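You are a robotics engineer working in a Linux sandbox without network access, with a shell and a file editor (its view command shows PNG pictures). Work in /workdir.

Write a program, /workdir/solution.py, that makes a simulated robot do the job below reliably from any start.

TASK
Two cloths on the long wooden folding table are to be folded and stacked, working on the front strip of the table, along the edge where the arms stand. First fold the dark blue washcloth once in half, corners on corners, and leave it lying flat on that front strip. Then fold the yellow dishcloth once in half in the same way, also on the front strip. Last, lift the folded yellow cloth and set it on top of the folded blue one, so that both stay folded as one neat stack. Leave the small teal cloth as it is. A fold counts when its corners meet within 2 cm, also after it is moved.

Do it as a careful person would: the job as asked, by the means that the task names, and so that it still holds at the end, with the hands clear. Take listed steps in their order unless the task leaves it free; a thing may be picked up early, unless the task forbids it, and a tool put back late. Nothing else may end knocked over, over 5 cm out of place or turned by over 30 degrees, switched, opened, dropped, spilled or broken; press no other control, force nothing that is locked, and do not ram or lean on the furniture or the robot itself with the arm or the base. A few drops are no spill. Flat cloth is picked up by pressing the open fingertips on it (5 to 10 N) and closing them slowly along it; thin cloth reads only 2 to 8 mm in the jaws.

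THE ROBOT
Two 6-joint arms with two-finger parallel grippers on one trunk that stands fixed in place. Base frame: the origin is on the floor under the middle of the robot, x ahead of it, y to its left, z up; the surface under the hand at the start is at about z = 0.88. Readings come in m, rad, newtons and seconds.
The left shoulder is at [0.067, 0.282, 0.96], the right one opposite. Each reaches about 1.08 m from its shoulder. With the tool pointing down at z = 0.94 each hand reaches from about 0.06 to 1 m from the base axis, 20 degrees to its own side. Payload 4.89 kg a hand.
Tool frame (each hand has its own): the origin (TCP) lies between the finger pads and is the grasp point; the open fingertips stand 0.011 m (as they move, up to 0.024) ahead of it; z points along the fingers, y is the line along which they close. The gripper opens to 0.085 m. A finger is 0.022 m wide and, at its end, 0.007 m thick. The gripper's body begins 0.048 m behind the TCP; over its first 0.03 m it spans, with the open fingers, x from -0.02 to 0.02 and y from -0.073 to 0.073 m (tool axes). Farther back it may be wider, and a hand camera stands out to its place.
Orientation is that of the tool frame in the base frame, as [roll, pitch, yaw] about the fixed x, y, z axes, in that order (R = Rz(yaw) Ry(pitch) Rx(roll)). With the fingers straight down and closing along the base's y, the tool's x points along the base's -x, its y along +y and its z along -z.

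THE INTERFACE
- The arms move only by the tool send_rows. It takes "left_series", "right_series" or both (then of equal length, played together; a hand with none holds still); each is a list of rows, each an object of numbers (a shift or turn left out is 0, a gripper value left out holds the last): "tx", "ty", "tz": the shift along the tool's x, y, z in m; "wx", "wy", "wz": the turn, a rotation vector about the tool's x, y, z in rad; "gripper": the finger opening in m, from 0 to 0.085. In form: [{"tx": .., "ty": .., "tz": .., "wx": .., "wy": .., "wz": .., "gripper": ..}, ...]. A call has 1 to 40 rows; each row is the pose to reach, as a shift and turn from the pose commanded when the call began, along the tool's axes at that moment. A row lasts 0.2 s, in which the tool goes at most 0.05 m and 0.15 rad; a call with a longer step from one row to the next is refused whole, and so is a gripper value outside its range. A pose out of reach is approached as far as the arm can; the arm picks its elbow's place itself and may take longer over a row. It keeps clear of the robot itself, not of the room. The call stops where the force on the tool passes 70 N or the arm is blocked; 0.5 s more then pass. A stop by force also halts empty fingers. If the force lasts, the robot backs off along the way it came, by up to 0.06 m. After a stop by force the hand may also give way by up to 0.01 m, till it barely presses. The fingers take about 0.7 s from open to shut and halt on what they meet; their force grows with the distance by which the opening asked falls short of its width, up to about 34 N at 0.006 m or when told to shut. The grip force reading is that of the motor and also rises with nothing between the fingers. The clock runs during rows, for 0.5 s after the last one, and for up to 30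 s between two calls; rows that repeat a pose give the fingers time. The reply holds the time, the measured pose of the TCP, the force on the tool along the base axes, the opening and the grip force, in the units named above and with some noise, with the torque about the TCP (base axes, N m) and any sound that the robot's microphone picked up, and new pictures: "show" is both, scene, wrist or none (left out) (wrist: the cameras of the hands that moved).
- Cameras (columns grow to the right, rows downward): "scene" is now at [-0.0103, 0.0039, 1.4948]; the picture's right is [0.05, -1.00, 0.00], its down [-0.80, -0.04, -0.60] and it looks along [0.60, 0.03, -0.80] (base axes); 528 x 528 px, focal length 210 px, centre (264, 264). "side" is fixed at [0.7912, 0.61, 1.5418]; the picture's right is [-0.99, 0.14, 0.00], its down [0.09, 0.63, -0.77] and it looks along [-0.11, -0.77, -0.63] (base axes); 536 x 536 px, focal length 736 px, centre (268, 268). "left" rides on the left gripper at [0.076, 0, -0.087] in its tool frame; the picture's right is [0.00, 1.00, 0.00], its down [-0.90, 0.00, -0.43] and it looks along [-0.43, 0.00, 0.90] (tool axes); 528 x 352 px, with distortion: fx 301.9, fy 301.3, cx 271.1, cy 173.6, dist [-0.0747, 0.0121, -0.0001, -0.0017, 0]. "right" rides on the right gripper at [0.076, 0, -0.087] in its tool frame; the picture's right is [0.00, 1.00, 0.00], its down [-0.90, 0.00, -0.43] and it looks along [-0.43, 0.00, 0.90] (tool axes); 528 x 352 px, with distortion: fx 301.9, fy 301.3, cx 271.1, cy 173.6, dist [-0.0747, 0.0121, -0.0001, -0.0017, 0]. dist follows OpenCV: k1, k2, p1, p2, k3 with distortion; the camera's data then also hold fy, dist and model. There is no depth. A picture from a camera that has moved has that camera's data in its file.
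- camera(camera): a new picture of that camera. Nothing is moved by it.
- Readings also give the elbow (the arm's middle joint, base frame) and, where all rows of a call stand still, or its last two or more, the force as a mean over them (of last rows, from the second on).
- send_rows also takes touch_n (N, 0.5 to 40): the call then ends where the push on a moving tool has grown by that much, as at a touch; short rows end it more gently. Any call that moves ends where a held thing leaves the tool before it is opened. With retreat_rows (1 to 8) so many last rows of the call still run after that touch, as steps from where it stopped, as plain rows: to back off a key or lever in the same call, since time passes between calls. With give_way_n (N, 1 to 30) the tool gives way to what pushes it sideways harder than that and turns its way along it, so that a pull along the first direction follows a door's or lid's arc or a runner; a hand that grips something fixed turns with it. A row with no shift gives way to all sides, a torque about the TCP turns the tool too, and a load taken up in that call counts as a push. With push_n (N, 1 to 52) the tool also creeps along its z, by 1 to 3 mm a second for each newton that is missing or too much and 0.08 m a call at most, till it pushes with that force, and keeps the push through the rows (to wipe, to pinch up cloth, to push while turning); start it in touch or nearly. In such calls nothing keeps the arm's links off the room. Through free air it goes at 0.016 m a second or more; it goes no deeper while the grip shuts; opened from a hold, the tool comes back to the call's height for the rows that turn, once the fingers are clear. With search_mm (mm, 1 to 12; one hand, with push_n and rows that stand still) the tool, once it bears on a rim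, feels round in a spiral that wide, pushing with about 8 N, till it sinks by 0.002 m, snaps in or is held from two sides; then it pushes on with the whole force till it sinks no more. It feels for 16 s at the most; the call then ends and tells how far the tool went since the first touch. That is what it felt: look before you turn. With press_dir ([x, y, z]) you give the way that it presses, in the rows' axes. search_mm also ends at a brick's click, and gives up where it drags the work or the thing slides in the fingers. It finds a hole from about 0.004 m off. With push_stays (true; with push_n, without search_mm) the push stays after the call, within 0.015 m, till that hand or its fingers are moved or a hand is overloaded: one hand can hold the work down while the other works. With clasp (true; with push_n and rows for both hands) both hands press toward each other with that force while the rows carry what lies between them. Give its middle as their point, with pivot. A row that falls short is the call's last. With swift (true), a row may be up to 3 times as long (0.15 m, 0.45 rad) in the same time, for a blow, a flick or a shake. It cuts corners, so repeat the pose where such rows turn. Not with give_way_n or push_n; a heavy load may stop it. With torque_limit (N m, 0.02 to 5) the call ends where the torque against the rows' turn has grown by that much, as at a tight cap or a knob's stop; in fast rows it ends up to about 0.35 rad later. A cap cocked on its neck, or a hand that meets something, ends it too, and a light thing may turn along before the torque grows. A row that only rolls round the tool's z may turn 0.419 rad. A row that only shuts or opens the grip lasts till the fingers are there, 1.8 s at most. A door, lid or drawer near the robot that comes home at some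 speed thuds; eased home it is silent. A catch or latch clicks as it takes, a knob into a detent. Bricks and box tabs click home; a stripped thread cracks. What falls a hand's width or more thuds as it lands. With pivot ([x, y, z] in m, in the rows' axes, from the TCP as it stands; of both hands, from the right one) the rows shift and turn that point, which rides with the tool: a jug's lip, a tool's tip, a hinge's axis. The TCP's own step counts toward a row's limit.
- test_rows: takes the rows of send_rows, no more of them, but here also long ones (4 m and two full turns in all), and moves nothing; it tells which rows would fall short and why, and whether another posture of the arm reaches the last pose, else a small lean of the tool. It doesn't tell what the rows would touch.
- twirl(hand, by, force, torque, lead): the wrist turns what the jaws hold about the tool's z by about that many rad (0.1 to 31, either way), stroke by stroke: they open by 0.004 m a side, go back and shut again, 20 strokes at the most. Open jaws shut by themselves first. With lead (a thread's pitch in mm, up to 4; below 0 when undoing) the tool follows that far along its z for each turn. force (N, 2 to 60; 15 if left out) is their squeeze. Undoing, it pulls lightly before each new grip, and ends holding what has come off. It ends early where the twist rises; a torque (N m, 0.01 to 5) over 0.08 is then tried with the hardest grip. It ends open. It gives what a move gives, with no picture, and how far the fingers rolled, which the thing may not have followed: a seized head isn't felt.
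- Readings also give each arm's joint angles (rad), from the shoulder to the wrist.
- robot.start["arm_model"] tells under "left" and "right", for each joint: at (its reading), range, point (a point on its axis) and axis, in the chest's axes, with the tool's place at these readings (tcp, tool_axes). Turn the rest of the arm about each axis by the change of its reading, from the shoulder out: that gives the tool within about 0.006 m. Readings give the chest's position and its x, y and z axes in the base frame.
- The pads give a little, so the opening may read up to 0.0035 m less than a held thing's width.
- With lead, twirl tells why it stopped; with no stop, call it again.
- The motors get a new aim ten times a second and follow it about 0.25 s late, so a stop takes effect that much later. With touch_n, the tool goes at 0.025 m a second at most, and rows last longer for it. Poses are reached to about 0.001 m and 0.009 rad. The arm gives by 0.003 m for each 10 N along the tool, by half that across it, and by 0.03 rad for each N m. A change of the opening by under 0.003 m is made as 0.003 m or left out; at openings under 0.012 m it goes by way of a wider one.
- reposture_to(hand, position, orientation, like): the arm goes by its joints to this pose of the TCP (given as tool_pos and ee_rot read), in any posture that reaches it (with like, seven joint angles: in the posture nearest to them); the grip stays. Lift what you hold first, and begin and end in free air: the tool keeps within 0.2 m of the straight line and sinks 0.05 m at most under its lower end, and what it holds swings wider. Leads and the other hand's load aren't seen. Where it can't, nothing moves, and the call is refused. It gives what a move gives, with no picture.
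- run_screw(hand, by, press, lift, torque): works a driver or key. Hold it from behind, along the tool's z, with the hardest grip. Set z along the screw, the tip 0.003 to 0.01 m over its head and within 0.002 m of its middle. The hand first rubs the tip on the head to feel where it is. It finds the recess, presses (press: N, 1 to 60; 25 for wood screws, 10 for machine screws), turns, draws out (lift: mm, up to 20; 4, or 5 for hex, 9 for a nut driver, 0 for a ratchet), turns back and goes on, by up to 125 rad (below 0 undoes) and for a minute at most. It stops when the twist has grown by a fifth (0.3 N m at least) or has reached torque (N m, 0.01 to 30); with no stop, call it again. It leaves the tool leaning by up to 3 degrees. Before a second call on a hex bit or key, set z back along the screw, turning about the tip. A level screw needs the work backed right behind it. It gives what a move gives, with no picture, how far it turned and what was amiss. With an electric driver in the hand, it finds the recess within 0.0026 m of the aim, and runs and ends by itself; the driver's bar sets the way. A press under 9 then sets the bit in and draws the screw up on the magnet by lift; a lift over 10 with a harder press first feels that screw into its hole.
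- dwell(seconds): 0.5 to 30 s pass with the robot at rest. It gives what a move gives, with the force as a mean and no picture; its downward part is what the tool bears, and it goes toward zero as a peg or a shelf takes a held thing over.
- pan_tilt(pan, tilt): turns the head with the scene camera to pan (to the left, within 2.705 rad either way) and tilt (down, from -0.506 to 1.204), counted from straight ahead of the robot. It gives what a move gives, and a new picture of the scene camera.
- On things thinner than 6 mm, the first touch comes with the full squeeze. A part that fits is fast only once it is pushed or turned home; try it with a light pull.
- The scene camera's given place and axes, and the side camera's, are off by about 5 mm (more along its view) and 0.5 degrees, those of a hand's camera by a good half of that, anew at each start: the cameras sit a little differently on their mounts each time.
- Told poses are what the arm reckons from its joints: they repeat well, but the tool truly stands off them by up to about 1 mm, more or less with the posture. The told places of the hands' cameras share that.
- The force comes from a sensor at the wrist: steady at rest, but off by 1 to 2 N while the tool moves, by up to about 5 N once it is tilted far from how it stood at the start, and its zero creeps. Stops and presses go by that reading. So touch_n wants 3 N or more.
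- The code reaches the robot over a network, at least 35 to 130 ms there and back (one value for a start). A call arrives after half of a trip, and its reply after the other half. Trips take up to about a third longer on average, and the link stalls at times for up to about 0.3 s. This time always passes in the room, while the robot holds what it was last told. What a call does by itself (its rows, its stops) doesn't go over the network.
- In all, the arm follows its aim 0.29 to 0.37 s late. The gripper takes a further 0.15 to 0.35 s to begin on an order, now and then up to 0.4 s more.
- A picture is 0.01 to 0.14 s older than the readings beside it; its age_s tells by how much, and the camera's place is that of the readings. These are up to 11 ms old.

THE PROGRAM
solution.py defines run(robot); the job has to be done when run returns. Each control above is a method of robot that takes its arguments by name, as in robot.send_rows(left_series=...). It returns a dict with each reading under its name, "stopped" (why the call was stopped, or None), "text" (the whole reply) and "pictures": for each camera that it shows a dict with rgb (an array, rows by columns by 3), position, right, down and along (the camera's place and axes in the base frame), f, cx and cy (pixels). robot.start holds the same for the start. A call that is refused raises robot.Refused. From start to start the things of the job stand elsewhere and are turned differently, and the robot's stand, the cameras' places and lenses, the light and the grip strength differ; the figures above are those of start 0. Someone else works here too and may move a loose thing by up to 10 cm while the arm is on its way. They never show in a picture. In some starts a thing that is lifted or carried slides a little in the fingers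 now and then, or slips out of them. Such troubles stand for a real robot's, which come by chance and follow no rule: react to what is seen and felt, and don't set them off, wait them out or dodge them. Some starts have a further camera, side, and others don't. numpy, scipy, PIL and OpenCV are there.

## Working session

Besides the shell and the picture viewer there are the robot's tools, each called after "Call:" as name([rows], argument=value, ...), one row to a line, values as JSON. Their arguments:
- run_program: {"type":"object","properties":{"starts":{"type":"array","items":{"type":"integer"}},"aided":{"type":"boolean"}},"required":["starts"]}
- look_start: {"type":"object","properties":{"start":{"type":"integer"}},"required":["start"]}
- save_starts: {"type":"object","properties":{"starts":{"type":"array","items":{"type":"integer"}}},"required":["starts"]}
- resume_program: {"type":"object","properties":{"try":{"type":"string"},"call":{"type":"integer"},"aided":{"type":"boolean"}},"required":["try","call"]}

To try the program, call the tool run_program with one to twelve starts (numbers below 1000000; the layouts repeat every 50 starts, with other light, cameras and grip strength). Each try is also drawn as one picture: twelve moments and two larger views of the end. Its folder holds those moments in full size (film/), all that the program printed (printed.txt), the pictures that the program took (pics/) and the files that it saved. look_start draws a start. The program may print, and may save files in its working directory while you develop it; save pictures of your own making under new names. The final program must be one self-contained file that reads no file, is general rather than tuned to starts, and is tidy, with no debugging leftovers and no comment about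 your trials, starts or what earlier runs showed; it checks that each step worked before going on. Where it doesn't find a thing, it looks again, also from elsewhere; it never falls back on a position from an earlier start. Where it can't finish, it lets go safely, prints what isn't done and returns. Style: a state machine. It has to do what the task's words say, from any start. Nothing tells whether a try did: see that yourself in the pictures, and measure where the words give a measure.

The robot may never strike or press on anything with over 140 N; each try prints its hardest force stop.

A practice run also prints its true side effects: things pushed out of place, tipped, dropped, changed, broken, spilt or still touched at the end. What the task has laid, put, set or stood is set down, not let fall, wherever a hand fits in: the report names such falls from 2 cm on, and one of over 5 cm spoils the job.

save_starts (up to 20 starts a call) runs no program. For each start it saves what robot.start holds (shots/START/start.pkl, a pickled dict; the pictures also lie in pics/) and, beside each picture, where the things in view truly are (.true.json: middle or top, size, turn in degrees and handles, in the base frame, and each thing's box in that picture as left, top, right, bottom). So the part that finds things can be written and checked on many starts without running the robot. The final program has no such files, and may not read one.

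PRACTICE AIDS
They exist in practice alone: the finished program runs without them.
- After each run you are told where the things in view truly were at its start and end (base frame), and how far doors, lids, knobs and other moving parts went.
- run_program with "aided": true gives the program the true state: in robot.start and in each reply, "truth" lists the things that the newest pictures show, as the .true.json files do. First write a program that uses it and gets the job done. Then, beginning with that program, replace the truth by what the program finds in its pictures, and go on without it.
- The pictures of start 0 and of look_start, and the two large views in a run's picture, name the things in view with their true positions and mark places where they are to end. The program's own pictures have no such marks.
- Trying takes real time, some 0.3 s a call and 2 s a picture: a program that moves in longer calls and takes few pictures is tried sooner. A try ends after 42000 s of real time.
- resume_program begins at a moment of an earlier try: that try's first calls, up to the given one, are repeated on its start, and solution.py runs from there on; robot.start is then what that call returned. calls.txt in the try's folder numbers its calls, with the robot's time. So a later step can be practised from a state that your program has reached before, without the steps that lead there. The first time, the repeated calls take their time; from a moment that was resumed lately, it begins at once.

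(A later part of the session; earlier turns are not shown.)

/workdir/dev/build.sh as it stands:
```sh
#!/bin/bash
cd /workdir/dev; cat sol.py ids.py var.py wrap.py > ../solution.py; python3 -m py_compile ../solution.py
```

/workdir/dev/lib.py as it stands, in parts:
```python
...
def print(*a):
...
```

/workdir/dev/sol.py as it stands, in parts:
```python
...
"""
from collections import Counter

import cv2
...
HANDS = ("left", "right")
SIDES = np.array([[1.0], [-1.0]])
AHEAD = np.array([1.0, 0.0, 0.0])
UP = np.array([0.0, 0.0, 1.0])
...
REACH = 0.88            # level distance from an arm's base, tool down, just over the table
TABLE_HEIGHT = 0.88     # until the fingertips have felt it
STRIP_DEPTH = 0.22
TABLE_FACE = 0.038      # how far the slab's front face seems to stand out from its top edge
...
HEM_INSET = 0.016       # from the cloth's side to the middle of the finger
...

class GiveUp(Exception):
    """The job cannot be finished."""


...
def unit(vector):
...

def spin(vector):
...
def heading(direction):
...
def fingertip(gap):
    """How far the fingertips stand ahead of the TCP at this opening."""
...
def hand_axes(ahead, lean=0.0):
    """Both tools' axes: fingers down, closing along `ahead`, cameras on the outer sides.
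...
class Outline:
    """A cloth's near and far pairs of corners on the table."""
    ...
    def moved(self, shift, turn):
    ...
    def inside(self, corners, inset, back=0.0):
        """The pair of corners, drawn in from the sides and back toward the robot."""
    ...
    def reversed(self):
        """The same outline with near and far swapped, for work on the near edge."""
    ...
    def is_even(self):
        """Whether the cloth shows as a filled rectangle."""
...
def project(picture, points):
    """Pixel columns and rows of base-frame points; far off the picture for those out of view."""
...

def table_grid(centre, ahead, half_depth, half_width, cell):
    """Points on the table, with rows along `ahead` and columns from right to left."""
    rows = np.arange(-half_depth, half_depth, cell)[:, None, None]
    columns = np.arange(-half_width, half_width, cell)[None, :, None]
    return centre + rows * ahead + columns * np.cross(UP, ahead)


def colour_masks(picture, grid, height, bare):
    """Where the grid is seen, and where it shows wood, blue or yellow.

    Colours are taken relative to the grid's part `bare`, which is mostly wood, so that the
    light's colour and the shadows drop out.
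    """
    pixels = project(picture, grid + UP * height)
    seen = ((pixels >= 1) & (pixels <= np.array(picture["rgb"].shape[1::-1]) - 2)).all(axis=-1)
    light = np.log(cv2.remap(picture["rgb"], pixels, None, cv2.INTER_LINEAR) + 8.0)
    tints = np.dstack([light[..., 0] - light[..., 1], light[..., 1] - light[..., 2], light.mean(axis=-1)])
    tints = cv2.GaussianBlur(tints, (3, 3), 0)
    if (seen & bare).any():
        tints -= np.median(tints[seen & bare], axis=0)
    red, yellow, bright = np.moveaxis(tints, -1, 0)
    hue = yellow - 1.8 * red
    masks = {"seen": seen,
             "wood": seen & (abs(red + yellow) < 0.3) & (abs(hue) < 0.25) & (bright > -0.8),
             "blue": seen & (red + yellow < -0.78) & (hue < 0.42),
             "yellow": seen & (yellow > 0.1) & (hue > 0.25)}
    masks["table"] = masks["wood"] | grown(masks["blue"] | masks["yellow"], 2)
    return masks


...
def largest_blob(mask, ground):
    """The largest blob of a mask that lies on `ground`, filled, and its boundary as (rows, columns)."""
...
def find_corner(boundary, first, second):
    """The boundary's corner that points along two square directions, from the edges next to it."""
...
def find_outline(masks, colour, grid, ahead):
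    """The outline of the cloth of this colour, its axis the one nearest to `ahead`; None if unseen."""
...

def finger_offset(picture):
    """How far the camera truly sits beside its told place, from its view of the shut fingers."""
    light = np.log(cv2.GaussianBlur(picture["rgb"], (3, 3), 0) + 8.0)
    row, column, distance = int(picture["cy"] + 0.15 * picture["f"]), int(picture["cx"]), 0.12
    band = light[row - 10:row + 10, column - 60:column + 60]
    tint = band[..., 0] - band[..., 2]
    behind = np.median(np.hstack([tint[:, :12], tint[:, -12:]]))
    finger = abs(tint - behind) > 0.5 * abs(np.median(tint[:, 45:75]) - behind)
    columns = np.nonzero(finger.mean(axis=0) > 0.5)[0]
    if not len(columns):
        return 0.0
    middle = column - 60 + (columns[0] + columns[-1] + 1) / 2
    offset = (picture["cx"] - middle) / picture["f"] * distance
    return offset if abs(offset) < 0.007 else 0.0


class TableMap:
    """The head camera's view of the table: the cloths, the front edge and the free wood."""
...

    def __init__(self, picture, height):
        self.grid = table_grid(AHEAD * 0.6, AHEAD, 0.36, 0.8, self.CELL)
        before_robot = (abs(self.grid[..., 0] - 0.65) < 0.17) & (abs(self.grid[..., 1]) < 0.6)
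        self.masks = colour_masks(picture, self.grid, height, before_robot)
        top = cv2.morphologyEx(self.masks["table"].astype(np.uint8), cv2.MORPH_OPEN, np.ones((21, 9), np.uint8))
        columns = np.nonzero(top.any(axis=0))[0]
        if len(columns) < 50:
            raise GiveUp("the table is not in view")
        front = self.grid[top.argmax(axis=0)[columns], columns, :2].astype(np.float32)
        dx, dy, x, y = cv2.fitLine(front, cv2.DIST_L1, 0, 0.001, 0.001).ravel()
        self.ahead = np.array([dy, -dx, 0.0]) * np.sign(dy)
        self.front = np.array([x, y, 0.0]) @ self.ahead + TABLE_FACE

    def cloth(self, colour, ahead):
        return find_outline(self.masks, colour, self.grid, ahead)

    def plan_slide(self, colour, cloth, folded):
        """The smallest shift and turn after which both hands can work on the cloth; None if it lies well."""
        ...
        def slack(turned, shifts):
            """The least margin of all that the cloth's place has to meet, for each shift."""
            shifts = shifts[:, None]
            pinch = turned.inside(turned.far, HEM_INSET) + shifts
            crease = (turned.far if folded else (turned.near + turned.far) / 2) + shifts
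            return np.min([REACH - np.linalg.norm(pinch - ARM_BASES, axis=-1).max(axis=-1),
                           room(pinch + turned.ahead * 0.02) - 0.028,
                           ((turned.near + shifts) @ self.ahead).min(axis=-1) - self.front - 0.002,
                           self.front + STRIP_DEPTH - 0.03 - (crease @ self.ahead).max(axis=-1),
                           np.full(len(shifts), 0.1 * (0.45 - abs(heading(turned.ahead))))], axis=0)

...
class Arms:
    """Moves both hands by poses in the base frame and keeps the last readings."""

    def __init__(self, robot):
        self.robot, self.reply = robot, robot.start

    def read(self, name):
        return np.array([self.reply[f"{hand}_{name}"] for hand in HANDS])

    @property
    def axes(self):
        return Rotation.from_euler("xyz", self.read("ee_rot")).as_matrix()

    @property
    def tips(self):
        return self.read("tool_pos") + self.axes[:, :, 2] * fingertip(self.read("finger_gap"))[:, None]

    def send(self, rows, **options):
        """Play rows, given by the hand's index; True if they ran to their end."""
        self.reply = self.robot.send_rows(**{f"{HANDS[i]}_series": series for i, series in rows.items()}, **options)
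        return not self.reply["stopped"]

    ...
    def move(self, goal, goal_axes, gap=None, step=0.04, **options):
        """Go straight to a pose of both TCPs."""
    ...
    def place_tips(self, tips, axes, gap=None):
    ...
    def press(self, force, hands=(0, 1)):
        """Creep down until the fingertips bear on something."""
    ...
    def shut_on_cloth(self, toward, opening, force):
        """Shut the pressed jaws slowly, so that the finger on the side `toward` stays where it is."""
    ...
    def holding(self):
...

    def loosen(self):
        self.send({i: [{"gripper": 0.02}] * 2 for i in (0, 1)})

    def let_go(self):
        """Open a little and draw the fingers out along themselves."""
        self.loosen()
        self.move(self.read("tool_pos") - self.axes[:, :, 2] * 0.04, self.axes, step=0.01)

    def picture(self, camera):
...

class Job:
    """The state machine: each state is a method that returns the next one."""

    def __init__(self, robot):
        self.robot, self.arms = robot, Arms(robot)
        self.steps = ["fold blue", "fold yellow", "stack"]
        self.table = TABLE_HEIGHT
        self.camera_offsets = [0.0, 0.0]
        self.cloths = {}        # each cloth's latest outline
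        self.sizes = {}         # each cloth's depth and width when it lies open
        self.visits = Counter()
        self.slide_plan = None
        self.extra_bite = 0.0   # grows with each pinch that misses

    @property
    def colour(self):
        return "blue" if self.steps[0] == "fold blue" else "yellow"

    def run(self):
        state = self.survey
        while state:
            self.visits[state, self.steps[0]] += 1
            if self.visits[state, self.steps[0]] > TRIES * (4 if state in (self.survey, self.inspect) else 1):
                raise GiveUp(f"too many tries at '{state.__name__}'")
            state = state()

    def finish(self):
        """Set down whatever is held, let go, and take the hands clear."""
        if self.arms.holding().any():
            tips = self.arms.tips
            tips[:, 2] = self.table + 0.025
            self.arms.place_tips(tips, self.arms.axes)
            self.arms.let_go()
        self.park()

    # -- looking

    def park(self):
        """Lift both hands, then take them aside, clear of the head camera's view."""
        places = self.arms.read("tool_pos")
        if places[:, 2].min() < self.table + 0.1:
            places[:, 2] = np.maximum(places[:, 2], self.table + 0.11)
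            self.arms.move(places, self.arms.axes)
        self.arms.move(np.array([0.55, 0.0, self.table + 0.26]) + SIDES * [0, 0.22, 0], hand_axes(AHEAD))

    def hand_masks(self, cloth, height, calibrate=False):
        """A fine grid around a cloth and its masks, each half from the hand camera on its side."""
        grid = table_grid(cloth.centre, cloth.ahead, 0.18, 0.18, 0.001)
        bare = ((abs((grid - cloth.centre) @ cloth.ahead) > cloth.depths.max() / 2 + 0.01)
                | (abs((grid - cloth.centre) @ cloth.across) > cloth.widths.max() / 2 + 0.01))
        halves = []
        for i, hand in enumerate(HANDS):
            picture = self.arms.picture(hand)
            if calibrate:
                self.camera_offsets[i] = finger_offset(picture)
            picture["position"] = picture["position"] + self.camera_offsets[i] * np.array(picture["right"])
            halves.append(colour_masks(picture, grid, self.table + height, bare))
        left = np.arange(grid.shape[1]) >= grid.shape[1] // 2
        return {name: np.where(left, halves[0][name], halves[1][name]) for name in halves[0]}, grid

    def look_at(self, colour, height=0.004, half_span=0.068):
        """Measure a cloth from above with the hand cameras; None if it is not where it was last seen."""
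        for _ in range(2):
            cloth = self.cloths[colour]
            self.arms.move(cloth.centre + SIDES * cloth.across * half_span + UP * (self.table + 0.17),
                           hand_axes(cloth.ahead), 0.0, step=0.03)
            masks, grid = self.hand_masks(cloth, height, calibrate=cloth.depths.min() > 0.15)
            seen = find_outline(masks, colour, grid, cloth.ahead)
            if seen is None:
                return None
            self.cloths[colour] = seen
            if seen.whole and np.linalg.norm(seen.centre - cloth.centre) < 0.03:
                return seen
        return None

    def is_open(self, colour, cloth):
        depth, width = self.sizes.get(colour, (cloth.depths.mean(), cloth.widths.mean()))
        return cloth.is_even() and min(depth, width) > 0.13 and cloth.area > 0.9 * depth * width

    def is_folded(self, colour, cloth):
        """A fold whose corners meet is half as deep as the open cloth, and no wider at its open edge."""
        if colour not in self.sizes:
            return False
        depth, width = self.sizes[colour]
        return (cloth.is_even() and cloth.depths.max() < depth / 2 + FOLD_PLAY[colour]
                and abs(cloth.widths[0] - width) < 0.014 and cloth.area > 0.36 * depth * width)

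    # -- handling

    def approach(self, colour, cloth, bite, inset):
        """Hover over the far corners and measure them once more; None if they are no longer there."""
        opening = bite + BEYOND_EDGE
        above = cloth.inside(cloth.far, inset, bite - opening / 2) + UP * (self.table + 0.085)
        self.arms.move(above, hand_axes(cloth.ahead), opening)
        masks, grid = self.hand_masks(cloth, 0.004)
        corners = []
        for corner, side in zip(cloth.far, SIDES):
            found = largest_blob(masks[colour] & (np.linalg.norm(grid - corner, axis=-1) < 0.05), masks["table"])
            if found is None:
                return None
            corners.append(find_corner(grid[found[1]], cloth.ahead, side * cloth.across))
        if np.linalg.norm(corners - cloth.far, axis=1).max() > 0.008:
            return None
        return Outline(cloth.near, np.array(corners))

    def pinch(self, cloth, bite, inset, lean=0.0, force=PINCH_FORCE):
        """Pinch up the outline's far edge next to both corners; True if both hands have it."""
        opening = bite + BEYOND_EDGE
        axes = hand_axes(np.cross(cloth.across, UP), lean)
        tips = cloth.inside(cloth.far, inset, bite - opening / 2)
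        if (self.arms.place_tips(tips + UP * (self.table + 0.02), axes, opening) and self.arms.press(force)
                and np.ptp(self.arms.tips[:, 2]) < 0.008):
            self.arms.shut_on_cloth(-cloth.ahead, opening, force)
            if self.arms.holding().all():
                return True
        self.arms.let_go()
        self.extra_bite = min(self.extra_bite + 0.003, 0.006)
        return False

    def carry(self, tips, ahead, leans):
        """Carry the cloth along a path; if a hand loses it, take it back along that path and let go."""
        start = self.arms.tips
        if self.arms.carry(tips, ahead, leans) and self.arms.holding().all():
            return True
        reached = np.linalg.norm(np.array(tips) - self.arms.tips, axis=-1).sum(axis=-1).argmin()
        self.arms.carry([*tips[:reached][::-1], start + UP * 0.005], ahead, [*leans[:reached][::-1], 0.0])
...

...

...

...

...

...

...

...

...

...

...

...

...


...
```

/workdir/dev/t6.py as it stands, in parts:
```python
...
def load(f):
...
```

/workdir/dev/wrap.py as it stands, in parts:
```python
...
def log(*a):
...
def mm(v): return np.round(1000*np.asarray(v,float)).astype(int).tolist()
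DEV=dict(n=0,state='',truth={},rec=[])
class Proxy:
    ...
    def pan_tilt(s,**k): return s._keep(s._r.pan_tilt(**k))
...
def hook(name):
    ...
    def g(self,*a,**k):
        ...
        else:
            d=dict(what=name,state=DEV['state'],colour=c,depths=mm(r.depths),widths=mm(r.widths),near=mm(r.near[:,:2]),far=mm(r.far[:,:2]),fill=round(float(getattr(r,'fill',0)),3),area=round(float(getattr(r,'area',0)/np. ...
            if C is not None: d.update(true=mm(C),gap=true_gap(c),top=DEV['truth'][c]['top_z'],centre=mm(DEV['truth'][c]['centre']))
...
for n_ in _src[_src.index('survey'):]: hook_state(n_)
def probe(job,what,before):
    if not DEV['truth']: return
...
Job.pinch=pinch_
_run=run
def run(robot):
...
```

View /tmp/m.png

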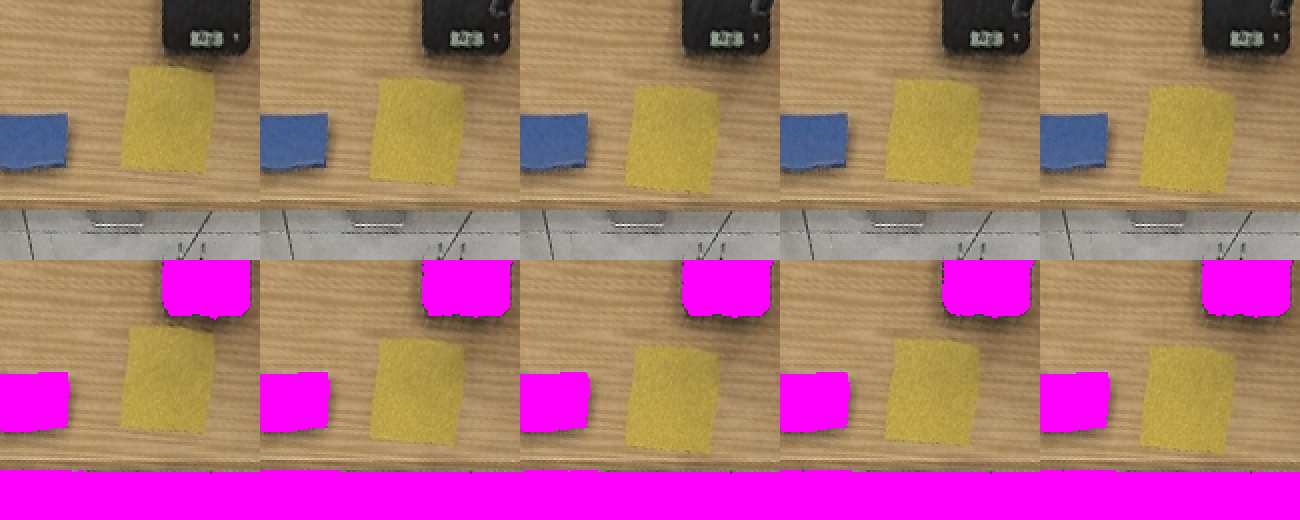

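```bash
cd /workdir/dev && cat > t8.py <<'E'
import sys,pickle,glob,numpy as np,cv2
from PIL import Image
from sol import *
ims=[]
for f in sys.argv[1:]:
    p=pickle.load(open(f,'rb'))['pic']; p['rgb']=np.array(Image.open(f[:-3]+'png'))
    t=TableMap(p,0.882)
    px=project(p,t.grid+UP*0.882); im=cv2.remap(p['rgb'],px,None,cv2.INTER_LINEAR)
    top = cv2.morphologyEx(t.masks["table"].astype(np.uint8), cv2.MORPH_OPEN, np.ones((21, 9), np.uint8))
    m=im.copy(); m[top==0]=(255,0,255)
    ims.append(np.vstack([im[::-1,::-1],m[::-1,::-1]]))
Image.fromarray(np.hstack(ims)).save('/tmp/m.png')
E
python3 t8.py ../runs/015_start102/v08_scene_survey.pkl ../runs/015_start102/v09_scene_survey.pkl
```

```text
(no output)
```

View /tmp/m.png

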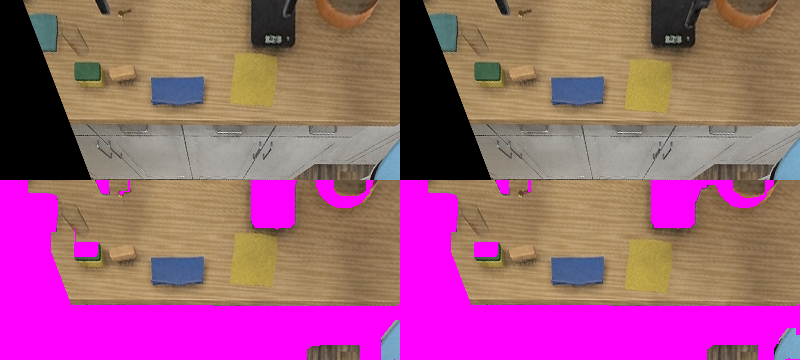

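```bash
cd /workdir/dev && python3 - <<'E'
s=open('sol.py').read()
a=s.index('        columns = np.nonzero(top.any(axis=0))[0]'); b=s.index('    def cloth(self, colour, ahead):')
s=s[:a]+'''        count, labels, stats, _ = cv2.connectedComponentsWithStats(top)
        if count < 2 or stats[1:, cv2.CC_STAT_WIDTH].max() < 50:
            raise GiveUp("the table is not in view")
        top = labels == 1 + stats[1:, cv2.CC_STAT_AREA].argmax()
        columns = np.nonzero(top.any(axis=0))[0]
        edge = self.grid[top.argmax(axis=0)[columns], columns]
        normals = spin(UP * np.arange(-0.4, 0.4, 0.004)[:, None]) @ AHEAD
        offsets = edge @ normals.T
        best = np.minimum(abs(offsets - np.median(offsets, axis=0)), 0.01).sum(axis=0).argmin()
        self.ahead, self.front = normals[best], np.median(offsets[:, best]) + TABLE_FACE

'''+s[b:]
open('sol.py','w').write(s)
E
cat > t9.py <<'E'
import pickle,glob,numpy as np,collections
from PIL import Image
from sol import *
R=collections.defaultdict(list)
for f in sorted(glob.glob('../runs/01[2-5]*/v*_scene_survey.pkl')):
    D=pickle.load(open(f,'rb')); p=D['pic']; p['rgb']=np.array(Image.open(f[:-3]+'png'))
    t=TableMap(p,0.882); d=f.split('/')[2]
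    off=round((t.front-0.39)/0.05)*0.05
    R[d].append((t.front-0.385-off,heading(t.ahead)))
A=np.vstack(list(R.values())); print(len(A),'front err',A[:,0].min(),A[:,0].mean(),A[:,0].max(),'tilt',A[:,1].min(),A[:,1].max())
E
python3 t9.py
cat > t10.py <<'E'
import pickle,glob,numpy as np,cv2,sys
from PIL import Image
from sol import *
S=[]
for d in sorted(glob.glob('../runs/01[2-4]*')+glob.glob('../runs/009*')):
    try: off=[r['off'] for r in pickle.load(open(d+'/rec.pkl','rb')) if 'off' in r][-1]
    except Exception: continue
    fs=sorted(glob.glob(d+'/v*_left_*.pkl'))
    for f in fs:
        st=f.split('_left_')[1][:-4]
        if st not in('inspect','check_stack','check_fold','check'): continue
        n=int(f.split('/v')[1][:2]); g=glob.glob(d+f'/v{n+1:02d}_right_*.pkl')
        if not g: continue
        P=[]
        for i,x in enumerate((f,g[0])):
            D=pickle.load(open(x,'rb')); p=D['pic']; p['rgb']=np.array(Image.open(x[:-3]+'png')); p['position']=np.array(p['position'])+off[i]/1000*np.array(p['right']); P.append(p)
        mid=(P[0]['position']+P[1]['position'])/2
        c=min(D['truth'],key=lambda c:np.linalg.norm(np.array(D['truth'][c]['centre'])[:2]-mid[:2])-(0.05 if c=='yellow' and st=='check_stack' else 0))
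        C=np.array(D['truth'][c]['own_corners'])
        if np.linalg.norm(C[3]-C[0])>0.1: continue
        h=0.016 if st=='check_stack' else 0.004
        ac=unit((P[0]['position']-P[1]['position'])*[1,1,0]); ah=np.cross(ac,UP); ce=mid*[1,1,0]
        grid=table_grid(ce,ah,0.18,0.18,0.001); bare=(abs((grid-ce)@ah)>0.06)|(abs((grid-ce)@ac)>0.11)
        H=[colour_masks(p,grid,0.88+h,bare) for p in P]; left=np.arange(360)>=180
        M={k:np.where(left,H[0][k],H[1][k]) for k in H[0]}
        o=find_outline(M,c,grid,ah)
        if o is None: continue
        key=(d,c,st)
        if any(s['key']==key for s in S): continue
        S.append(dict(key=key,P=P,o=o,C=C,h=h))
pickle.dump(S,open('/tmp/folds.pkl','wb')); print(len(S))
E
python3 t10.py
cat > t11.py <<'E'
import pickle,numpy as np,cv2
from PIL import Image
from sol import *
S=pickle.load(open('/tmp/folds.pkl','rb')); T=[]
for s in S:
    for i in(0,1):
        o=s['o']; C=s['C']; gap=C[[3,2]][i]-C[i]; dx=gap@o.ahead
        g=o.near[i]+np.arange(-0.01,0.06,0.0005)[:,None,None]*o.ahead-np.arange(-0.01,0.04,0.0005)[None,:,None]*o.across*SIDES[i]
        im=cv2.remap(s['P'][i]['rgb'],project(s['P'][i],g+UP*(0.88+s['h'])),None,cv2.INTER_LINEAR)[::-1].copy()
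        cv2.putText(im,f"{1000*dx:.0f}/{1000*np.linalg.norm(gap):.0f}",(25,12),0,0.4,(255,0,0)); T.append((dx,s['key'][1],im))
Y=sorted([t for t in T if t[1]=='yellow'],key=lambda t:-t[0]); B=sorted([t for t in T if t[1]=='blue'],key=lambda t:-t[0])
L=Y[:24]+Y[24:-6:9][:12]+Y[-6:]+B[:4]+B[-2:]
L+= [L[-1]]*(48-len(L))
Image.fromarray(np.vstack([np.hstack([t[2] for t in L[r*12:r*12+12]]) for r in range(4)])).save('/tmp/m.png')
E
python3 t11.py
```

```text
151 front err -0.004999999999999852 0.0040316418559700725 0.013000000000000067 tilt -0.011999999999999676 0.016000000000000347
108
```

View /tmp/m.png

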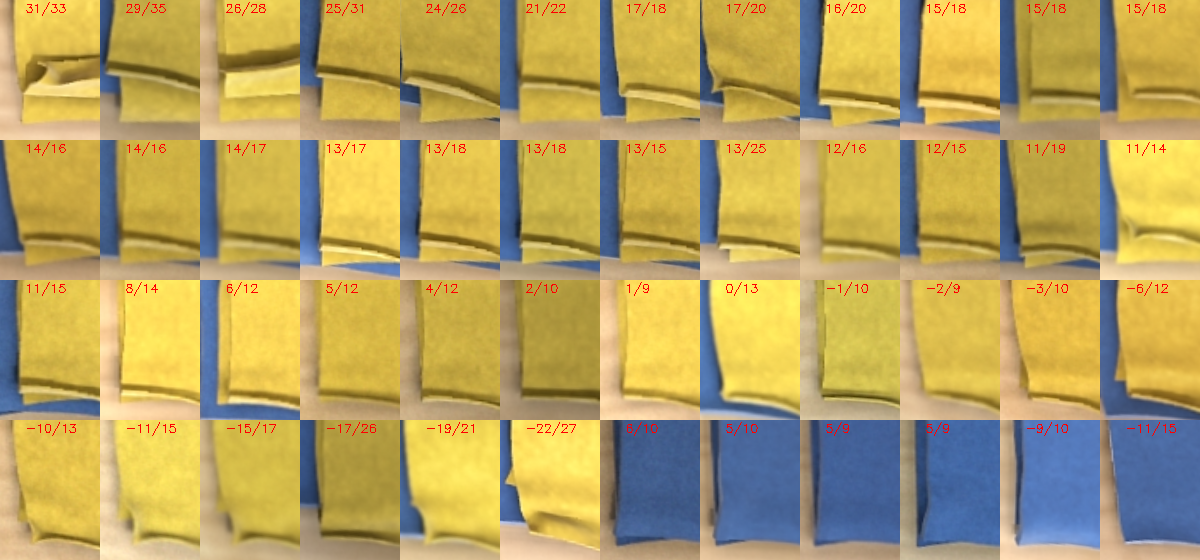

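```bash
cd /workdir/dev && cat > t12.py <<'E'
import pickle,numpy as np,cv2
from sol import *
S=pickle.load(open('/tmp/folds.pkl','rb')); T=[]
def hem_setback(picture, corner, ahead, inward):
    steps = np.arange(0.003, 0.042, 0.001)
    strip = corner + steps[:, None, None] * ahead + np.arange(0.006, 0.014, 0.001)[:, None] * inward
    light = np.log(cv2.remap(picture["rgb"], project(picture, strip), None, cv2.INTER_LINEAR) + 8.0).mean(axis=(1, 2))
    drops = light[:-3] - light[3:]
    return steps[drops.argmax()]+0.0015, drops.max()
for s in S:
    for i in(0,1):
        o=s['o']; C=s['C']; gap=C[[3,2]][i]-C[i]; dx=gap@o.ahead
        d,k=hem_setback(s['P'][i],o.near[i]+UP*(0.88+s['h']),o.ahead,-SIDES[i]*o.across)
        T.append((s['key'][1][0],s['key'][2][0],round(1000*dx),round(1000*np.linalg.norm(gap)),round(1000*d,1),round(float(k),2),int(1000*o.depths[i])))
for c in 'yb':
    L=sorted([t for t in T if t[0]==c],key=lambda t:-t[2])
    print(c,len(L)); print(' '.join(f"{t[1]}{t[2]}/{t[3]}:{t[4]:.0f}({t[5]})" for t in L if t[2]>8 or t[4]>11))
    print('neg',' '.join(f"{t[1]}{t[2]}/{t[3]}:D{t[6]}" for t in L if t[2]<-9))
E
python3 t12.py
```

```text
y 144
c31/33:18(0.7) c29/35:24(0.92) c26/28:24(0.77) c25/31:22(1.04) c24/26:18(0.72) c21/22:18(0.87) c17/20:16(0.53) c17/18:14(0.75) c16/20:10(0.95) c15/18:12(0.79) c15/18:10(1.02) c15/18:12(0.5) c14/16:10(0.77) c14/17:10(0.72) c14/16:10(0.81) c13/18:8(1.1) c13/15:10(0.87) c13/18:8(1.16) c13/17:6(0.88) c13/25:8(0.96) i12/16:6(0.75) c12/15:8(0.8) c11/15:6(0.89) c11/19:4(0.78) c11/14:12(0.41) i10/15:6(0.86) c10/16:6(0.73) c10/14:4(0.6) c10/15:8(0.77) i10/14:6(0.96) c9/12:6(0.72) c7/13:12(0.04) c6/12:14(0.06) c6/12:12(0.05) c6/13:12(0.05) i6/13:14(0.06) i6/13:14(0.05) c5/13:12(0.05) i5/12:36(0.04) i5/13:14(0.03) c5/11:12(0.02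) i4/12:30(0.03) i4/11:12(0.04) c4/12:12(0.04) c4/11:12(0.1) c4/10:12(0.04) i4/12:14(0.03) c4/11:12(0.03) c3/10:14(0.05) i3/10:12(0.05) c3/10:12(0.04) c3/10:12(0.03) i3/12:12(0.04) c3/11:12(0.06) c2/10:12(0.05) i2/11:14(0.06) c2/10:14(0.05) c2/14:34(0.01) c2/17:36(0.03) i2/10:14(0.03) c1/9:12(0.05) c1/10:36(0.06) i1/9:12(0.03) c1/13:30(0.08) i1/10:36(0.04) i1/10:12(0.07) i1/10:14(0.04) i1/9:14(0.07) i1/9:12(0.03) c1/11:14(0.03) i0/9:16(0.47) c0/10:12(0.05) i0/10:12(0.04) i0/9:12(0.03) c0/13:12(0.05) c-1/10:14(0.06) i-1/8:36(0.04) i-1/11:16(0.11) c-1/10:16(0.13) i-1/10:14(0.06) i-1/9:14(0.05) i-1/9:14(0.05) i-1/10:24(0.15) c-1/9:24(0.11) i-2/9:14(0.06) c-2/13:14(0.08) i-2/10:14(0.06) c-2/10:14(0.06) i-2/9:14(0.04) i-2/9:16(0.07) i-2/9:12(0.03) i-3/11:14(0.06) c-3/23:16(0.09) i-3/10:14(0.1) c-3/8:14(0.07) c-4/9:16(0.07) i-4/11:24(0.09) c-4/11:24(0.09) c-4/10:14(0.08) c-5/9:40(0.04) c-5/10:16(0.02) i-5/12:16(0.1) c-5/11:16(0.07) c-6/11:12(0.03) c-6/13:14(0.08) c-6/12:16(0.1) c-8/14:16(0.08) i-8/12:18(0.06) c-9/13:16(0.05) c-9/13:14(0.05) c-9/14:14(0.09) i-9/13:14(0.08) i-9/12:28(0.06) c-9/11:26(0.06) i-9/13:14(0.03) i-10/14:16(0.07) i-10/13:18(0.08) i-10/13:16(0.09) i-11/15:14(0.06) i-15/17:14(0.04) c-17/26:14(0.07) c-19/21:14(0.05)
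neg i-10/14:D95 i-10/13:D97 i-10/13:D95 i-11/15:D96 i-15/17:D99 c-17/26:D86 c-19/21:D92 c-22/27:D92
b 72
i6/10:12(0.06) i5/10:14(0.04) i5/9:22(0.06) i3/9:16(0.03) i3/12:34(0.02) c2/13:30(0.02) c2/13:34(0.01) i2/14:36(0.02) i2/13:22(0.03) i1/8:14(0.06) i1/12:40(0.02) i1/13:40(0.02) i1/13:30(0.03) i1/13:40(0.01) i1/9:14(0.06) i1/7:12(0.03) i1/12:38(0.02) c0/12:38(0.02) c0/12:38(0.03) i0/8:14(0.04) i0/13:22(0.01) i0/13:38(0.03) i0/13:34(0.02) i0/13:38(0.03) i-1/13:22(0.02) i-1/14:34(0.01) i-1/12:40(0.02) i-1/13:38(0.01) i-1/12:40(0.02) i-1/13:40(0.02) c-2/14:34(0.01) c-2/11:40(0.03) i-2/13:38(0.01) i-2/14:40(0.03) i-2/7:16(0.05) i-2/12:24(0.03) i-2/13:38(0.02) i-2/12:40(0.03) c-3/12:20(0.05) i-3/13:24(0.01) i-3/13:34(0.02) i-3/14:40(0.01) i-3/7:18(0.04) i-3/12:34(0.02) i-3/13:28(0.01) i-4/14:32(0.02) i-4/13:38(0.04) i-4/14:30(0.02) i-4/10:40(0.01) c-5/13:40(0.02) i-5/14:28(0.04) c-6/14:38(0.01) c-6/14:34(0.01) i-6/15:38(0.02) i-6/14:34(0.01) i-6/15:36(0.01) i-6/14:38(0.01) i-7/15:34(0.02) i-7/15:28(0.02) i-7/14:28(0.01) c-8/14:38(0.02) i-8/16:32(0.01) i-9/15:14(0.01) c-11/15:22(0.02)
neg c-11/15:D104
```

```bash
cd /workdir/dev && cp sol.py sol_015.py && python3 - <<'E'
s=open('sol.py').read()

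a=s.index('TABLE_HEIGHT = '); b=s.index('class GiveUp')
s=s[:a]+'''TABLE = 0.88            # height of its top
TABLE_FACE = 0.038      # how far the slab's front face seems to stand out from its top edge
STRIP_DEPTH = 0.22

WIDE_OPEN = 0.085
EMPTY_GAP = 0.0012      # jaws that read less hold nothing
BEYOND_EDGE = 0.012     # from the cloth's edge to the outer finger, before a pinch
SLIDE_FORCE = 5.0
LEAN = 0.5              # of the hands, toward where they lay the cloth down
TRIES = 4

# bite: cloth between the inner finger and the edge; inset: from the cloth's side to the finger's middle.
Pinch = namedtuple("Pinch", "bite inset force")
HEM = Pinch(0.022, 0.016, 7.0)
CREASE = Pinch(0.034, 0.02, 9.5)    # deep and firm, so that the jaws get the lower layer too

# spring: how much farther than its length a released hem falls, left and right;
# sweep: the height of the finger that smooths the hem; play: how much deeper than half a good fold may look.
Fabric = namedtuple("Fabric", "spring sweep play")
FABRICS = {"blue": Fabric((0.007, 0.007), 0.016, 0.008),
           "yellow": Fabric((-0.003, 0.002), 0.011, 0.005)}


'''+s[b:]
s=s.replace("from collections import Counter\n","from collections import Counter, namedtuple\n")

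s=s.replace('''def finger_offset(picture):''','''def hand_masks(pictures, cloth, height):
    """A fine grid around a cloth and its masks, each half from the hand camera on its side."""
    grid = table_grid(cloth.centre, cloth.ahead, 0.18, 0.18, 0.001)
    bare = ((abs((grid - cloth.centre) @ cloth.ahead) > cloth.depths.max() / 2 + 0.01)
            | (abs((grid - cloth.centre) @ cloth.across) > cloth.widths.max() / 2 + 0.01))
    left, right = (colour_masks(picture, grid, height, bare) for picture in pictures)
    on_left = np.arange(grid.shape[1]) >= grid.shape[1] // 2
    return {name: np.where(on_left, left[name], right[name]) for name in left}, grid


def hem_setback(picture, corner, ahead, inward, height):
    """How far the upper layer's hem, a dark line, lies behind a near corner; 0 if it covers the corner."""
    steps = np.arange(0.003, 0.042, 0.001)
    strip = corner + steps[:, None, None] * ahead + np.arange(0.006, 0.014, 0.001)[:, None] * inward
    light = log_light(picture, strip + UP * height).mean(axis=(1, 2))
    drops = light[:-3] - light[3:]
    return steps[drops.argmax() + 3] if drops.max() > 0.5 else 0.0


def finger_offset(picture):''')
s=s.replace('''def table_grid(centre''','''def log_light(picture, points):
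    """The logarithm of the colours that a picture shows at a grid of points."""
    return np.log(cv2.remap(picture["rgb"], project(picture, points), None, cv2.INTER_LINEAR) + 8.0)


def table_grid(centre''')
s=s.replace('''    light = np.log(cv2.remap(picture["rgb"], pixels, None, cv2.INTER_LINEAR) + 8.0)
''','''    light = log_light(picture, grid + UP * height)
''')
s=s.replace("def __init__(self, picture, height):","def __init__(self, picture):").replace("colour_masks(picture, self.grid, height, before_robot)","colour_masks(picture, self.grid, TABLE + 0.002, before_robot)")
s=s.replace("turned.inside(turned.far, HEM_INSET)","turned.inside(turned.far, HEM.inset)")

s=s.replace('''    def loosen(self):
        self.send({i: [{"gripper": 0.02}] * 2 for i in (0, 1)})
''','''    def set_jaws(self, gap, rows=2):
        self.send({i: [{"gripper": gap}] * rows for i in (0, 1)})
''').replace("        self.loosen()\n","        self.set_jaws(0.02)\n")

a=s.index('class Job:')
s=s[:a]+'''class Job:
    """The state machine: each state is a method that returns the next one."""

    def __init__(self, robot):
        self.robot, self.arms = robot, Arms(robot)
        self.steps = ["fold blue", "fold yellow", "stack"]
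        self.camera_offsets = [0.0, 0.0]
        self.cloths = {}        # each cloth's latest outline
        self.sizes = {}         # each cloth's depth and width when it lies open
        self.picked_from = None  # the outline that the folded yellow cloth had on the table
        self.slide_plan = None
        self.extra_bite = 0.0   # grows with each pinch that misses
        self.visits = Counter()

    @property
    def colour(self):
        return "blue" if self.steps[0] == "fold blue" else "yellow"

    def run(self):
        state = self.survey
        while state:
            self.visits[state, self.steps[0]] += 1
            if self.visits[state, self.steps[0]] > TRIES * (4 if state in (self.survey, self.inspect) else 1):
                raise GiveUp(f"too many tries at '{state.__name__}'")
            state = state()

    def finish(self):
        """Set down whatever is held, let go, and take the hands clear."""
        if self.arms.holding().any():
            self.arms.place_tips(self.arms.tips * [1, 1, 0] + UP * (TABLE + 0.025), self.arms.axes)
            self.arms.let_go()
        self.park()

    # -- looking

    def park(self):
        """Lift both hands, then take them aside, clear of the head camera's view."""
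        places = self.arms.read("tool_pos")
        if places[:, 2].min() < TABLE + 0.1:
            places[:, 2] = np.maximum(places[:, 2], TABLE + 0.11)
            self.arms.move(places, self.arms.axes)
        self.arms.move(np.array([0.55, 0.0, TABLE + 0.26]) + SIDES * [0, 0.22, 0], hand_axes(AHEAD))

    def hand_pictures(self, calibrate=False):
        """Both hand cameras' pictures, with their places corrected; to calibrate, the jaws have to be shut."""
        pictures = [self.arms.picture(hand) for hand in HANDS]
        if calibrate:
            self.camera_offsets = [finger_offset(picture) for picture in pictures]
        return [{**picture, "position": picture["position"] + offset * np.array(picture["right"])}
                for picture, offset in zip(pictures, self.camera_offsets)]

    def look_at(self, colour, height=TABLE + 0.004, half_span=0.068):
        """Measure a cloth from above with the hand cameras; None if it is not near where it was last seen."""
        for _ in range(3):
            cloth = self.cloths[colour]
            self.arms.move(cloth.centre + SIDES * cloth.across * half_span + UP * (TABLE + 0.17),
                           hand_axes(cloth.ahead), 0.0, step=0.03)
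            pictures = self.hand_pictures(calibrate=cloth.depths.min() > 0.15)
            masks, grid = hand_masks(pictures, cloth, height)
            seen = find_outline(masks, colour, grid, cloth.ahead)
            if seen is None:
                return None
            seen.setback = max(hem_setback(picture, corner, seen.ahead, -side * seen.across, height)
                               for picture, corner, side in zip(pictures, seen.near, SIDES))
            self.cloths[colour] = seen
            if seen.whole and np.linalg.norm(seen.centre - cloth.centre) < 0.03:
                return seen
        return None

    def is_open(self, colour, cloth):
        depth, width = self.sizes.get(colour, (cloth.depths.mean(), cloth.widths.mean()))
        return cloth.is_even() and min(depth, width) > 0.13 and cloth.area > 0.85 * depth * width

    def is_folded(self, colour, cloth):
        """Corners meet if the cloth is half as deep and no wider, and the lower layer does not stick out."""
        if colour not in self.sizes:
            return False
        depth, width = self.sizes[colour]
        return (cloth.is_even() and cloth.depths.max() < depth / 2 + FABRICS[colour].play
                and abs(cloth.widths[0] - width) < 0.014 and cloth.area > 0.36 * depth * width
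                and cloth.setback < 0.0185)

    # -- handling

    def approach(self, colour, grip):
        """Hover over the far corners and measure them once more; None if they are no longer there."""
        cloth, opening = self.cloths[colour], grip.bite + BEYOND_EDGE
        above = cloth.inside(cloth.far, grip.inset, grip.bite - opening / 2) + UP * (TABLE + 0.085)
        self.arms.move(above, hand_axes(cloth.ahead), opening)
        masks, grid = hand_masks(self.hand_pictures(), cloth, TABLE + 0.004)
        corners = []
        for corner, side in zip(cloth.far, SIDES):
            found = largest_blob(masks[colour] & (np.linalg.norm(grid - corner, axis=-1) < 0.05), masks["table"])
            if found is None:
                return None
            corners.append(find_corner(grid[found[1]], cloth.ahead, side * cloth.across))
        if np.linalg.norm(corners - cloth.far, axis=1).max() > 0.008:
            return None
        return Outline(cloth.near, np.array(corners))

    def deepened(self, grip):
        return grip._replace(bite=grip.bite + self.extra_bite)

    def pinch(self, cloth, grip):
        """Pinch up the outline's far edge next to both corners; True if both hands have it."""
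        opening = grip.bite + BEYOND_EDGE
        tips = cloth.inside(cloth.far, grip.inset, grip.bite - opening / 2) + UP * (TABLE + 0.02)
        if (self.arms.place_tips(tips, hand_axes(np.cross(cloth.across, UP)), opening)
                and self.arms.press(grip.force) and self.arms.tips[:, 2].max() < TABLE + 0.012):
            self.arms.shut_on_cloth(-cloth.ahead, opening, grip.force)
            if self.arms.holding().all():
                return True
        self.arms.let_go()
        self.extra_bite = min(self.extra_bite + 0.003, 0.006)
        return False

    def carry(self, tips, ahead, leans):
        """Carry the cloth along a path; if a hand loses it, take it back along that path and let go."""
        start = self.arms.tips
        if self.arms.carry(tips, ahead, leans) and self.arms.holding().all():
            return True
        reached = np.linalg.norm(np.array(tips) - self.arms.tips, axis=-1).sum(axis=-1).argmin()
        self.arms.carry([*tips[:reached][::-1], start + UP * 0.005], ahead, [*leans[:reached][::-1], 0.0])
        self.arms.let_go()
        return False

    def raise_edge(self, cloth, hang):
        """Lift the pinched far edge until the cloth hangs under it; True if both hands still have it."""
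        start, angles = self.arms.tips, np.linspace(0, np.pi / 2, 15)[1:]
        tips = [start - cloth.ahead * 0.7 * hang * (1 - np.cos(a)) + UP * (hang + 0.06) * np.sin(a) for a in angles]
        return self.carry(tips, np.cross(cloth.across, UP), np.zeros(len(tips)))

    def lay_down(self, end, way, ahead, hang):
        """Trail a hanging cloth down along `way`, so that it lies flat behind the fingertips at `end`."""
        top, lean = hang + 0.03, LEAN * np.sign(way @ ahead)
        shares = np.linspace(0, 1, 19)
        tips = [end - way * (top + 0.02) * (1 - s) + UP * top * max(0.0, 1 - s / 0.92) for s in shares]
        self.arms.place_tips(tips[0] + UP * 0.01, hand_axes(ahead, 0.7 * lean))
        self.arms.carry(tips, ahead, lean * (0.7 + 0.3 * shares))
        self.arms.let_go()

    def lay_folded(self, place, height):
        """Lay the yellow cloth, which hangs by its crease, on the middle of an outline."""
        depth = self.picked_from.depths.mean()
        hang = depth - self.deepened(CREASE).bite + 0.005
        end = place.centre + SIDES * place.across * self.arms.half_span + place.ahead * (hang - depth / 2 + 0.005)
        self.lay_down(end + UP * height, place.ahead, place.ahead, hang)
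        self.cloths["yellow"] = self.picked_from.moved(place.centre - self.picked_from.centre,
                                                       heading(place.ahead) - heading(self.picked_from.ahead))

    # -- states

    def survey(self):
        """Find the cloths with the head camera, turning the head if need be, and see if they lie well."""
        self.park()
        colours = ("blue", "yellow") if self.steps[0] == "stack" else (self.colour,)
        for pan in (None, 0.0, 0.5, -0.5):
            if pan is not None:
                self.robot.pan_tilt(pan=pan, tilt=0.85)
            table = TableMap(self.arms.picture("scene"))
            found = {c: table.cloth(c, self.cloths[c].ahead if c in self.cloths else AHEAD) for c in colours}
            missing = [c for c, cloth in found.items() if cloth is None or not cloth.whole]
            if not missing:
                break
        else:
            raise GiveUp(f"the {missing[0]} cloth is not to be seen")
        self.cloths.update(found)
        for colour, cloth in found.items():
            plan = table.plan_slide(colour, cloth, folded=cloth.depths.max() < 0.13)
            if plan and self.visits[self.slide, self.steps[0]] < TRIES:
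                self.slide_plan = (cloth, *plan)
                return self.slide
        return self.inspect

    def slide(self):
        """Press on the cloth's middle with one open hand and draw it to a better place."""
        cloth, shift, turn = self.slide_plan
        hand = int(cloth.centre[1] < 0)
        goal, axes = self.arms.read("tool_pos"), self.arms.axes
        axes[hand] = hand_axes(cloth.ahead)[hand]
        opening = float(np.clip(cloth.depths.min() - 0.05, 0.02, WIDE_OPEN))
        for height, step in ((0.08, 0.04), (0.018, 0.02)):
            goal[hand] = cloth.centre + UP * (TABLE + fingertip(opening) + height)
            self.arms.move(goal, axes, opening, step, hands=(hand,))
        if self.arms.press(SLIDE_FORCE, hands=(hand,)):
            axes[hand] = spin(UP * turn) @ axes[hand]
            self.arms.move(self.arms.read("tool_pos") + shift, axes, step=0.01, hands=(hand,), push_n=SLIDE_FORCE)
        return self.survey

    def inspect(self):
        """Look closely at the cloth in work and choose by how it lies: folded, open or neither."""
        colour = self.colour
        cloth = self.look_at(colour)
        if cloth is None:
            return self.survey
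        if self.is_folded(colour, cloth):
            if self.steps[0] == "stack":
                return self.grasp_crease
            self.steps.pop(0)
            self.extra_bite = 0.0
            return self.survey
        if self.steps[0] == "stack":
            self.steps.insert(0, "fold yellow")
        if self.is_open(colour, cloth):
            self.sizes.setdefault(colour, (cloth.depths.mean(), cloth.widths.mean()))
            return self.fold
        return self.spread

    def fold(self):
        """Pinch the far corners, swing them onto the near ones, and smooth the hem out."""
        fabric, grip = FABRICS[self.colour], self.deepened(HEM)
        cloth = self.approach(self.colour, grip)
        if cloth is None or not self.pinch(cloth, grip):
            return self.survey
        start = self.arms.tips
        end = cloth.inside(cloth.near, grip.inset, -grip.bite - np.c_[list(fabric.spring)]) + UP * (TABLE + 0.018)
        shares, rise = np.linspace(0, 1, 21)[1:], 0.36 * cloth.depths.mean()
        tips = [start + (end - start) * (1 - np.cos(np.pi * s)) / 2 + UP * rise * np.sin(np.pi * s) for s in shares]
        if not self.carry(tips, cloth.ahead, -LEAN * shares):
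            return self.survey
        # The pinch curls the hem back; drawing the far finger over it unrolls it.
        self.arms.set_jaws(0.02)
        shares, sink = np.linspace(0, 1, 9)[1:], 0.018 - fabric.sweep
        self.arms.carry([end - cloth.ahead * 0.045 * s - UP * sink * min(1, 2 * s) for s in shares],
                        cloth.ahead, -LEAN * np.maximum(0, 1 - 1.3 * shares))
        self.arms.let_go()
        self.cloths[self.colour] = Outline(cloth.near, (cloth.near + cloth.far) / 2)
        return self.inspect

    def spread(self):
        """Open a cloth that lies badly: lift it by its near edge and lay it out again."""
        cloth, grip = self.cloths[self.colour].reversed(), self.deepened(HEM)
        hang = self.sizes.get(self.colour, (0.2,))[0] - grip.bite
        if self.pinch(cloth, grip):
            end = self.arms.tips + UP * 0.012
            if self.raise_edge(cloth, hang):
                self.lay_down(end, cloth.ahead, -cloth.ahead, hang)
        return self.survey

    def grasp_crease(self):
        """Pinch the folded yellow cloth at both ends of its crease and lift it."""
        grip = self.deepened(CREASE)
        cloth = self.approach("yellow", grip)
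        if cloth is None or not self.pinch(cloth, grip) or not self.raise_edge(cloth, cloth.depths.mean() - grip.bite):
            return self.survey
        self.picked_from = self.cloths["yellow"]
        return self.stack

    def stack(self):
        """Carry the yellow cloth over the blue one and lay it there; if in doubt, lay it back."""
        base = self.look_at("blue", half_span=self.arms.half_span)
        if base is not None and self.arms.holding().all():
            if self.is_folded("blue", base):
                self.lay_folded(base, TABLE + 0.022)
                return self.check_stack
            self.steps.insert(0, "fold blue")
        self.lay_folded(self.picked_from, TABLE + 0.014)
        return self.survey

    def check_stack(self):
        """The yellow cloth has to lie folded, square and in the middle on the blue one."""
        cloth, base = self.look_at("yellow", height=TABLE + 0.016), self.cloths["blue"]
        if cloth is None:
            return self.survey
        if (self.is_folded("yellow", cloth) and np.linalg.norm(cloth.centre - base.centre) < 0.025
                and abs(cloth.across @ base.ahead) < 0.2):
            self.steps.pop(0)
            return None
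        return self.unstack

    def unstack(self):
        """Take the yellow cloth by the ridge that the pinch has left, clear of the blue one, and lay it back."""
        cloth = self.cloths["yellow"]
        for height in (0.06, 0.016):
            self.arms.place_tips(cloth.inside(cloth.far, CREASE.inset, 0.01) + UP * (TABLE + height),
                                 hand_axes(cloth.ahead), 0.05)
        self.arms.set_jaws(0.0, rows=8)
        if not self.arms.holding().all():
            self.arms.let_go()
        elif self.raise_edge(cloth, cloth.depths.mean()):
            self.lay_folded(self.picked_from, TABLE + 0.014)
            return self.survey
        return self.check_stack


def run(robot):
    job = Job(robot)
    try:
        job.run()
    except (GiveUp, robot.Refused) as reason:
        print(f"Not done: {', '.join(job.steps)} ({reason}).")
    job.finish()
'''
s=s.replace('''    def send(self, rows, **options):''','''    @property
    def half_span(self):
        return np.linalg.norm(np.diff(self.tips, axis=0)) / 2

    def send(self, rows, **options):''')
open('sol.py','w').write(s)

w=open('wrap.py').read()
a=w.index('def probe'); b=w.index('_run=run')
w=w[:a]+w[b:]
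w=w.replace("fill=round(","setback=mm(getattr(r,'setback',0)),fill=round(")
open('wrap.py','w').write(w)
E
cat > var.py <<'E'
# induced troubles for testing the recovery paths
def once(key):
    if key in DEV: return False
    DEV[key]=1; log('INDUCED',key); return True
def induce(case):
    A=Arms; carry0=A.carry; pinch0=Job.pinch; look0=Job.look_at; lay0=Job.lay_folded; appr0=Job.approach; fold0=Job.fold
    def carry(self,tips,ahead,leans):
        col='yellow' if DEV.get('job') and DEV['job'].colour=='yellow' else 'blue'
        if case=='slip_'+col and DEV['state']=='fold' and len(tips)==20 and once('slip'):
            carry0(self,tips[:11],ahead,leans[:11]); self.send({0:[{'gripper':0.03}]*3+[{'gripper':0.0}]*4}); return False
        return carry0(self,tips,ahead,leans)
    A.carry=carry
    def pinch(self,cloth,grip):
        if case=='miss' and once('miss'+DEV['state']+self.colour):
            cloth=Outline(cloth.near,cloth.far+np.array([[0.012+grip.bite],[0]])*cloth.ahead) if self.colour=='blue' else Outline(cloth.near,cloth.far+np.array([[grip.bite],[0]])*cloth.ahead)
        return pinch0(self,cloth,grip)
    Job.pinch=pinch
    def look(self,colour,*a,**k):
        DEV['job']=self
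        if case=='moved' and once('moved'+DEV['state']+colour): self.cloths[colour]=self.cloths[colour].moved(np.array([0.05,0.08 if colour=='blue' else -0.07,0]),0.2)
        if case=='slip_carry' and DEV['state']=='stack' and once('slip'): self.arms.send({1:[{'gripper':0.03}]*3+[{'gripper':0.0}]*4})
        return look0(self,colour,*a,**k)
    Job.look_at=look
    def lay(self,place,height):
        if case=='offcentre' and once('off'): place=place.moved(np.array([0,-0.04,0]),0)
        return lay0(self,place,height)
    Job.lay_folded=lay
    def appr(self,colour,grip):
        r=appr0(self,colour,grip)
        for nm,dx in(('short',0.03),('long',-0.022)):
            if r is not None and case==f'{nm}_{colour}' and DEV['state']=='fold' and once(nm): r=Outline(r.near+dx*r.ahead,r.far)
        return r
    Job.approach=appr
CASES=['slip_blue','slip_yellow','miss','moved','slip_carry','offcentre','short_blue','short_yellow','long_blue']
def pick(k,robot):
    case=CASES[k%len(CASES)]; induce(case); return dict(CASE=case)
E
./build.sh; python3 -m pyflakes sol.py 2>&1 | head
```

```text
python3.13: No module named pyflakes
```

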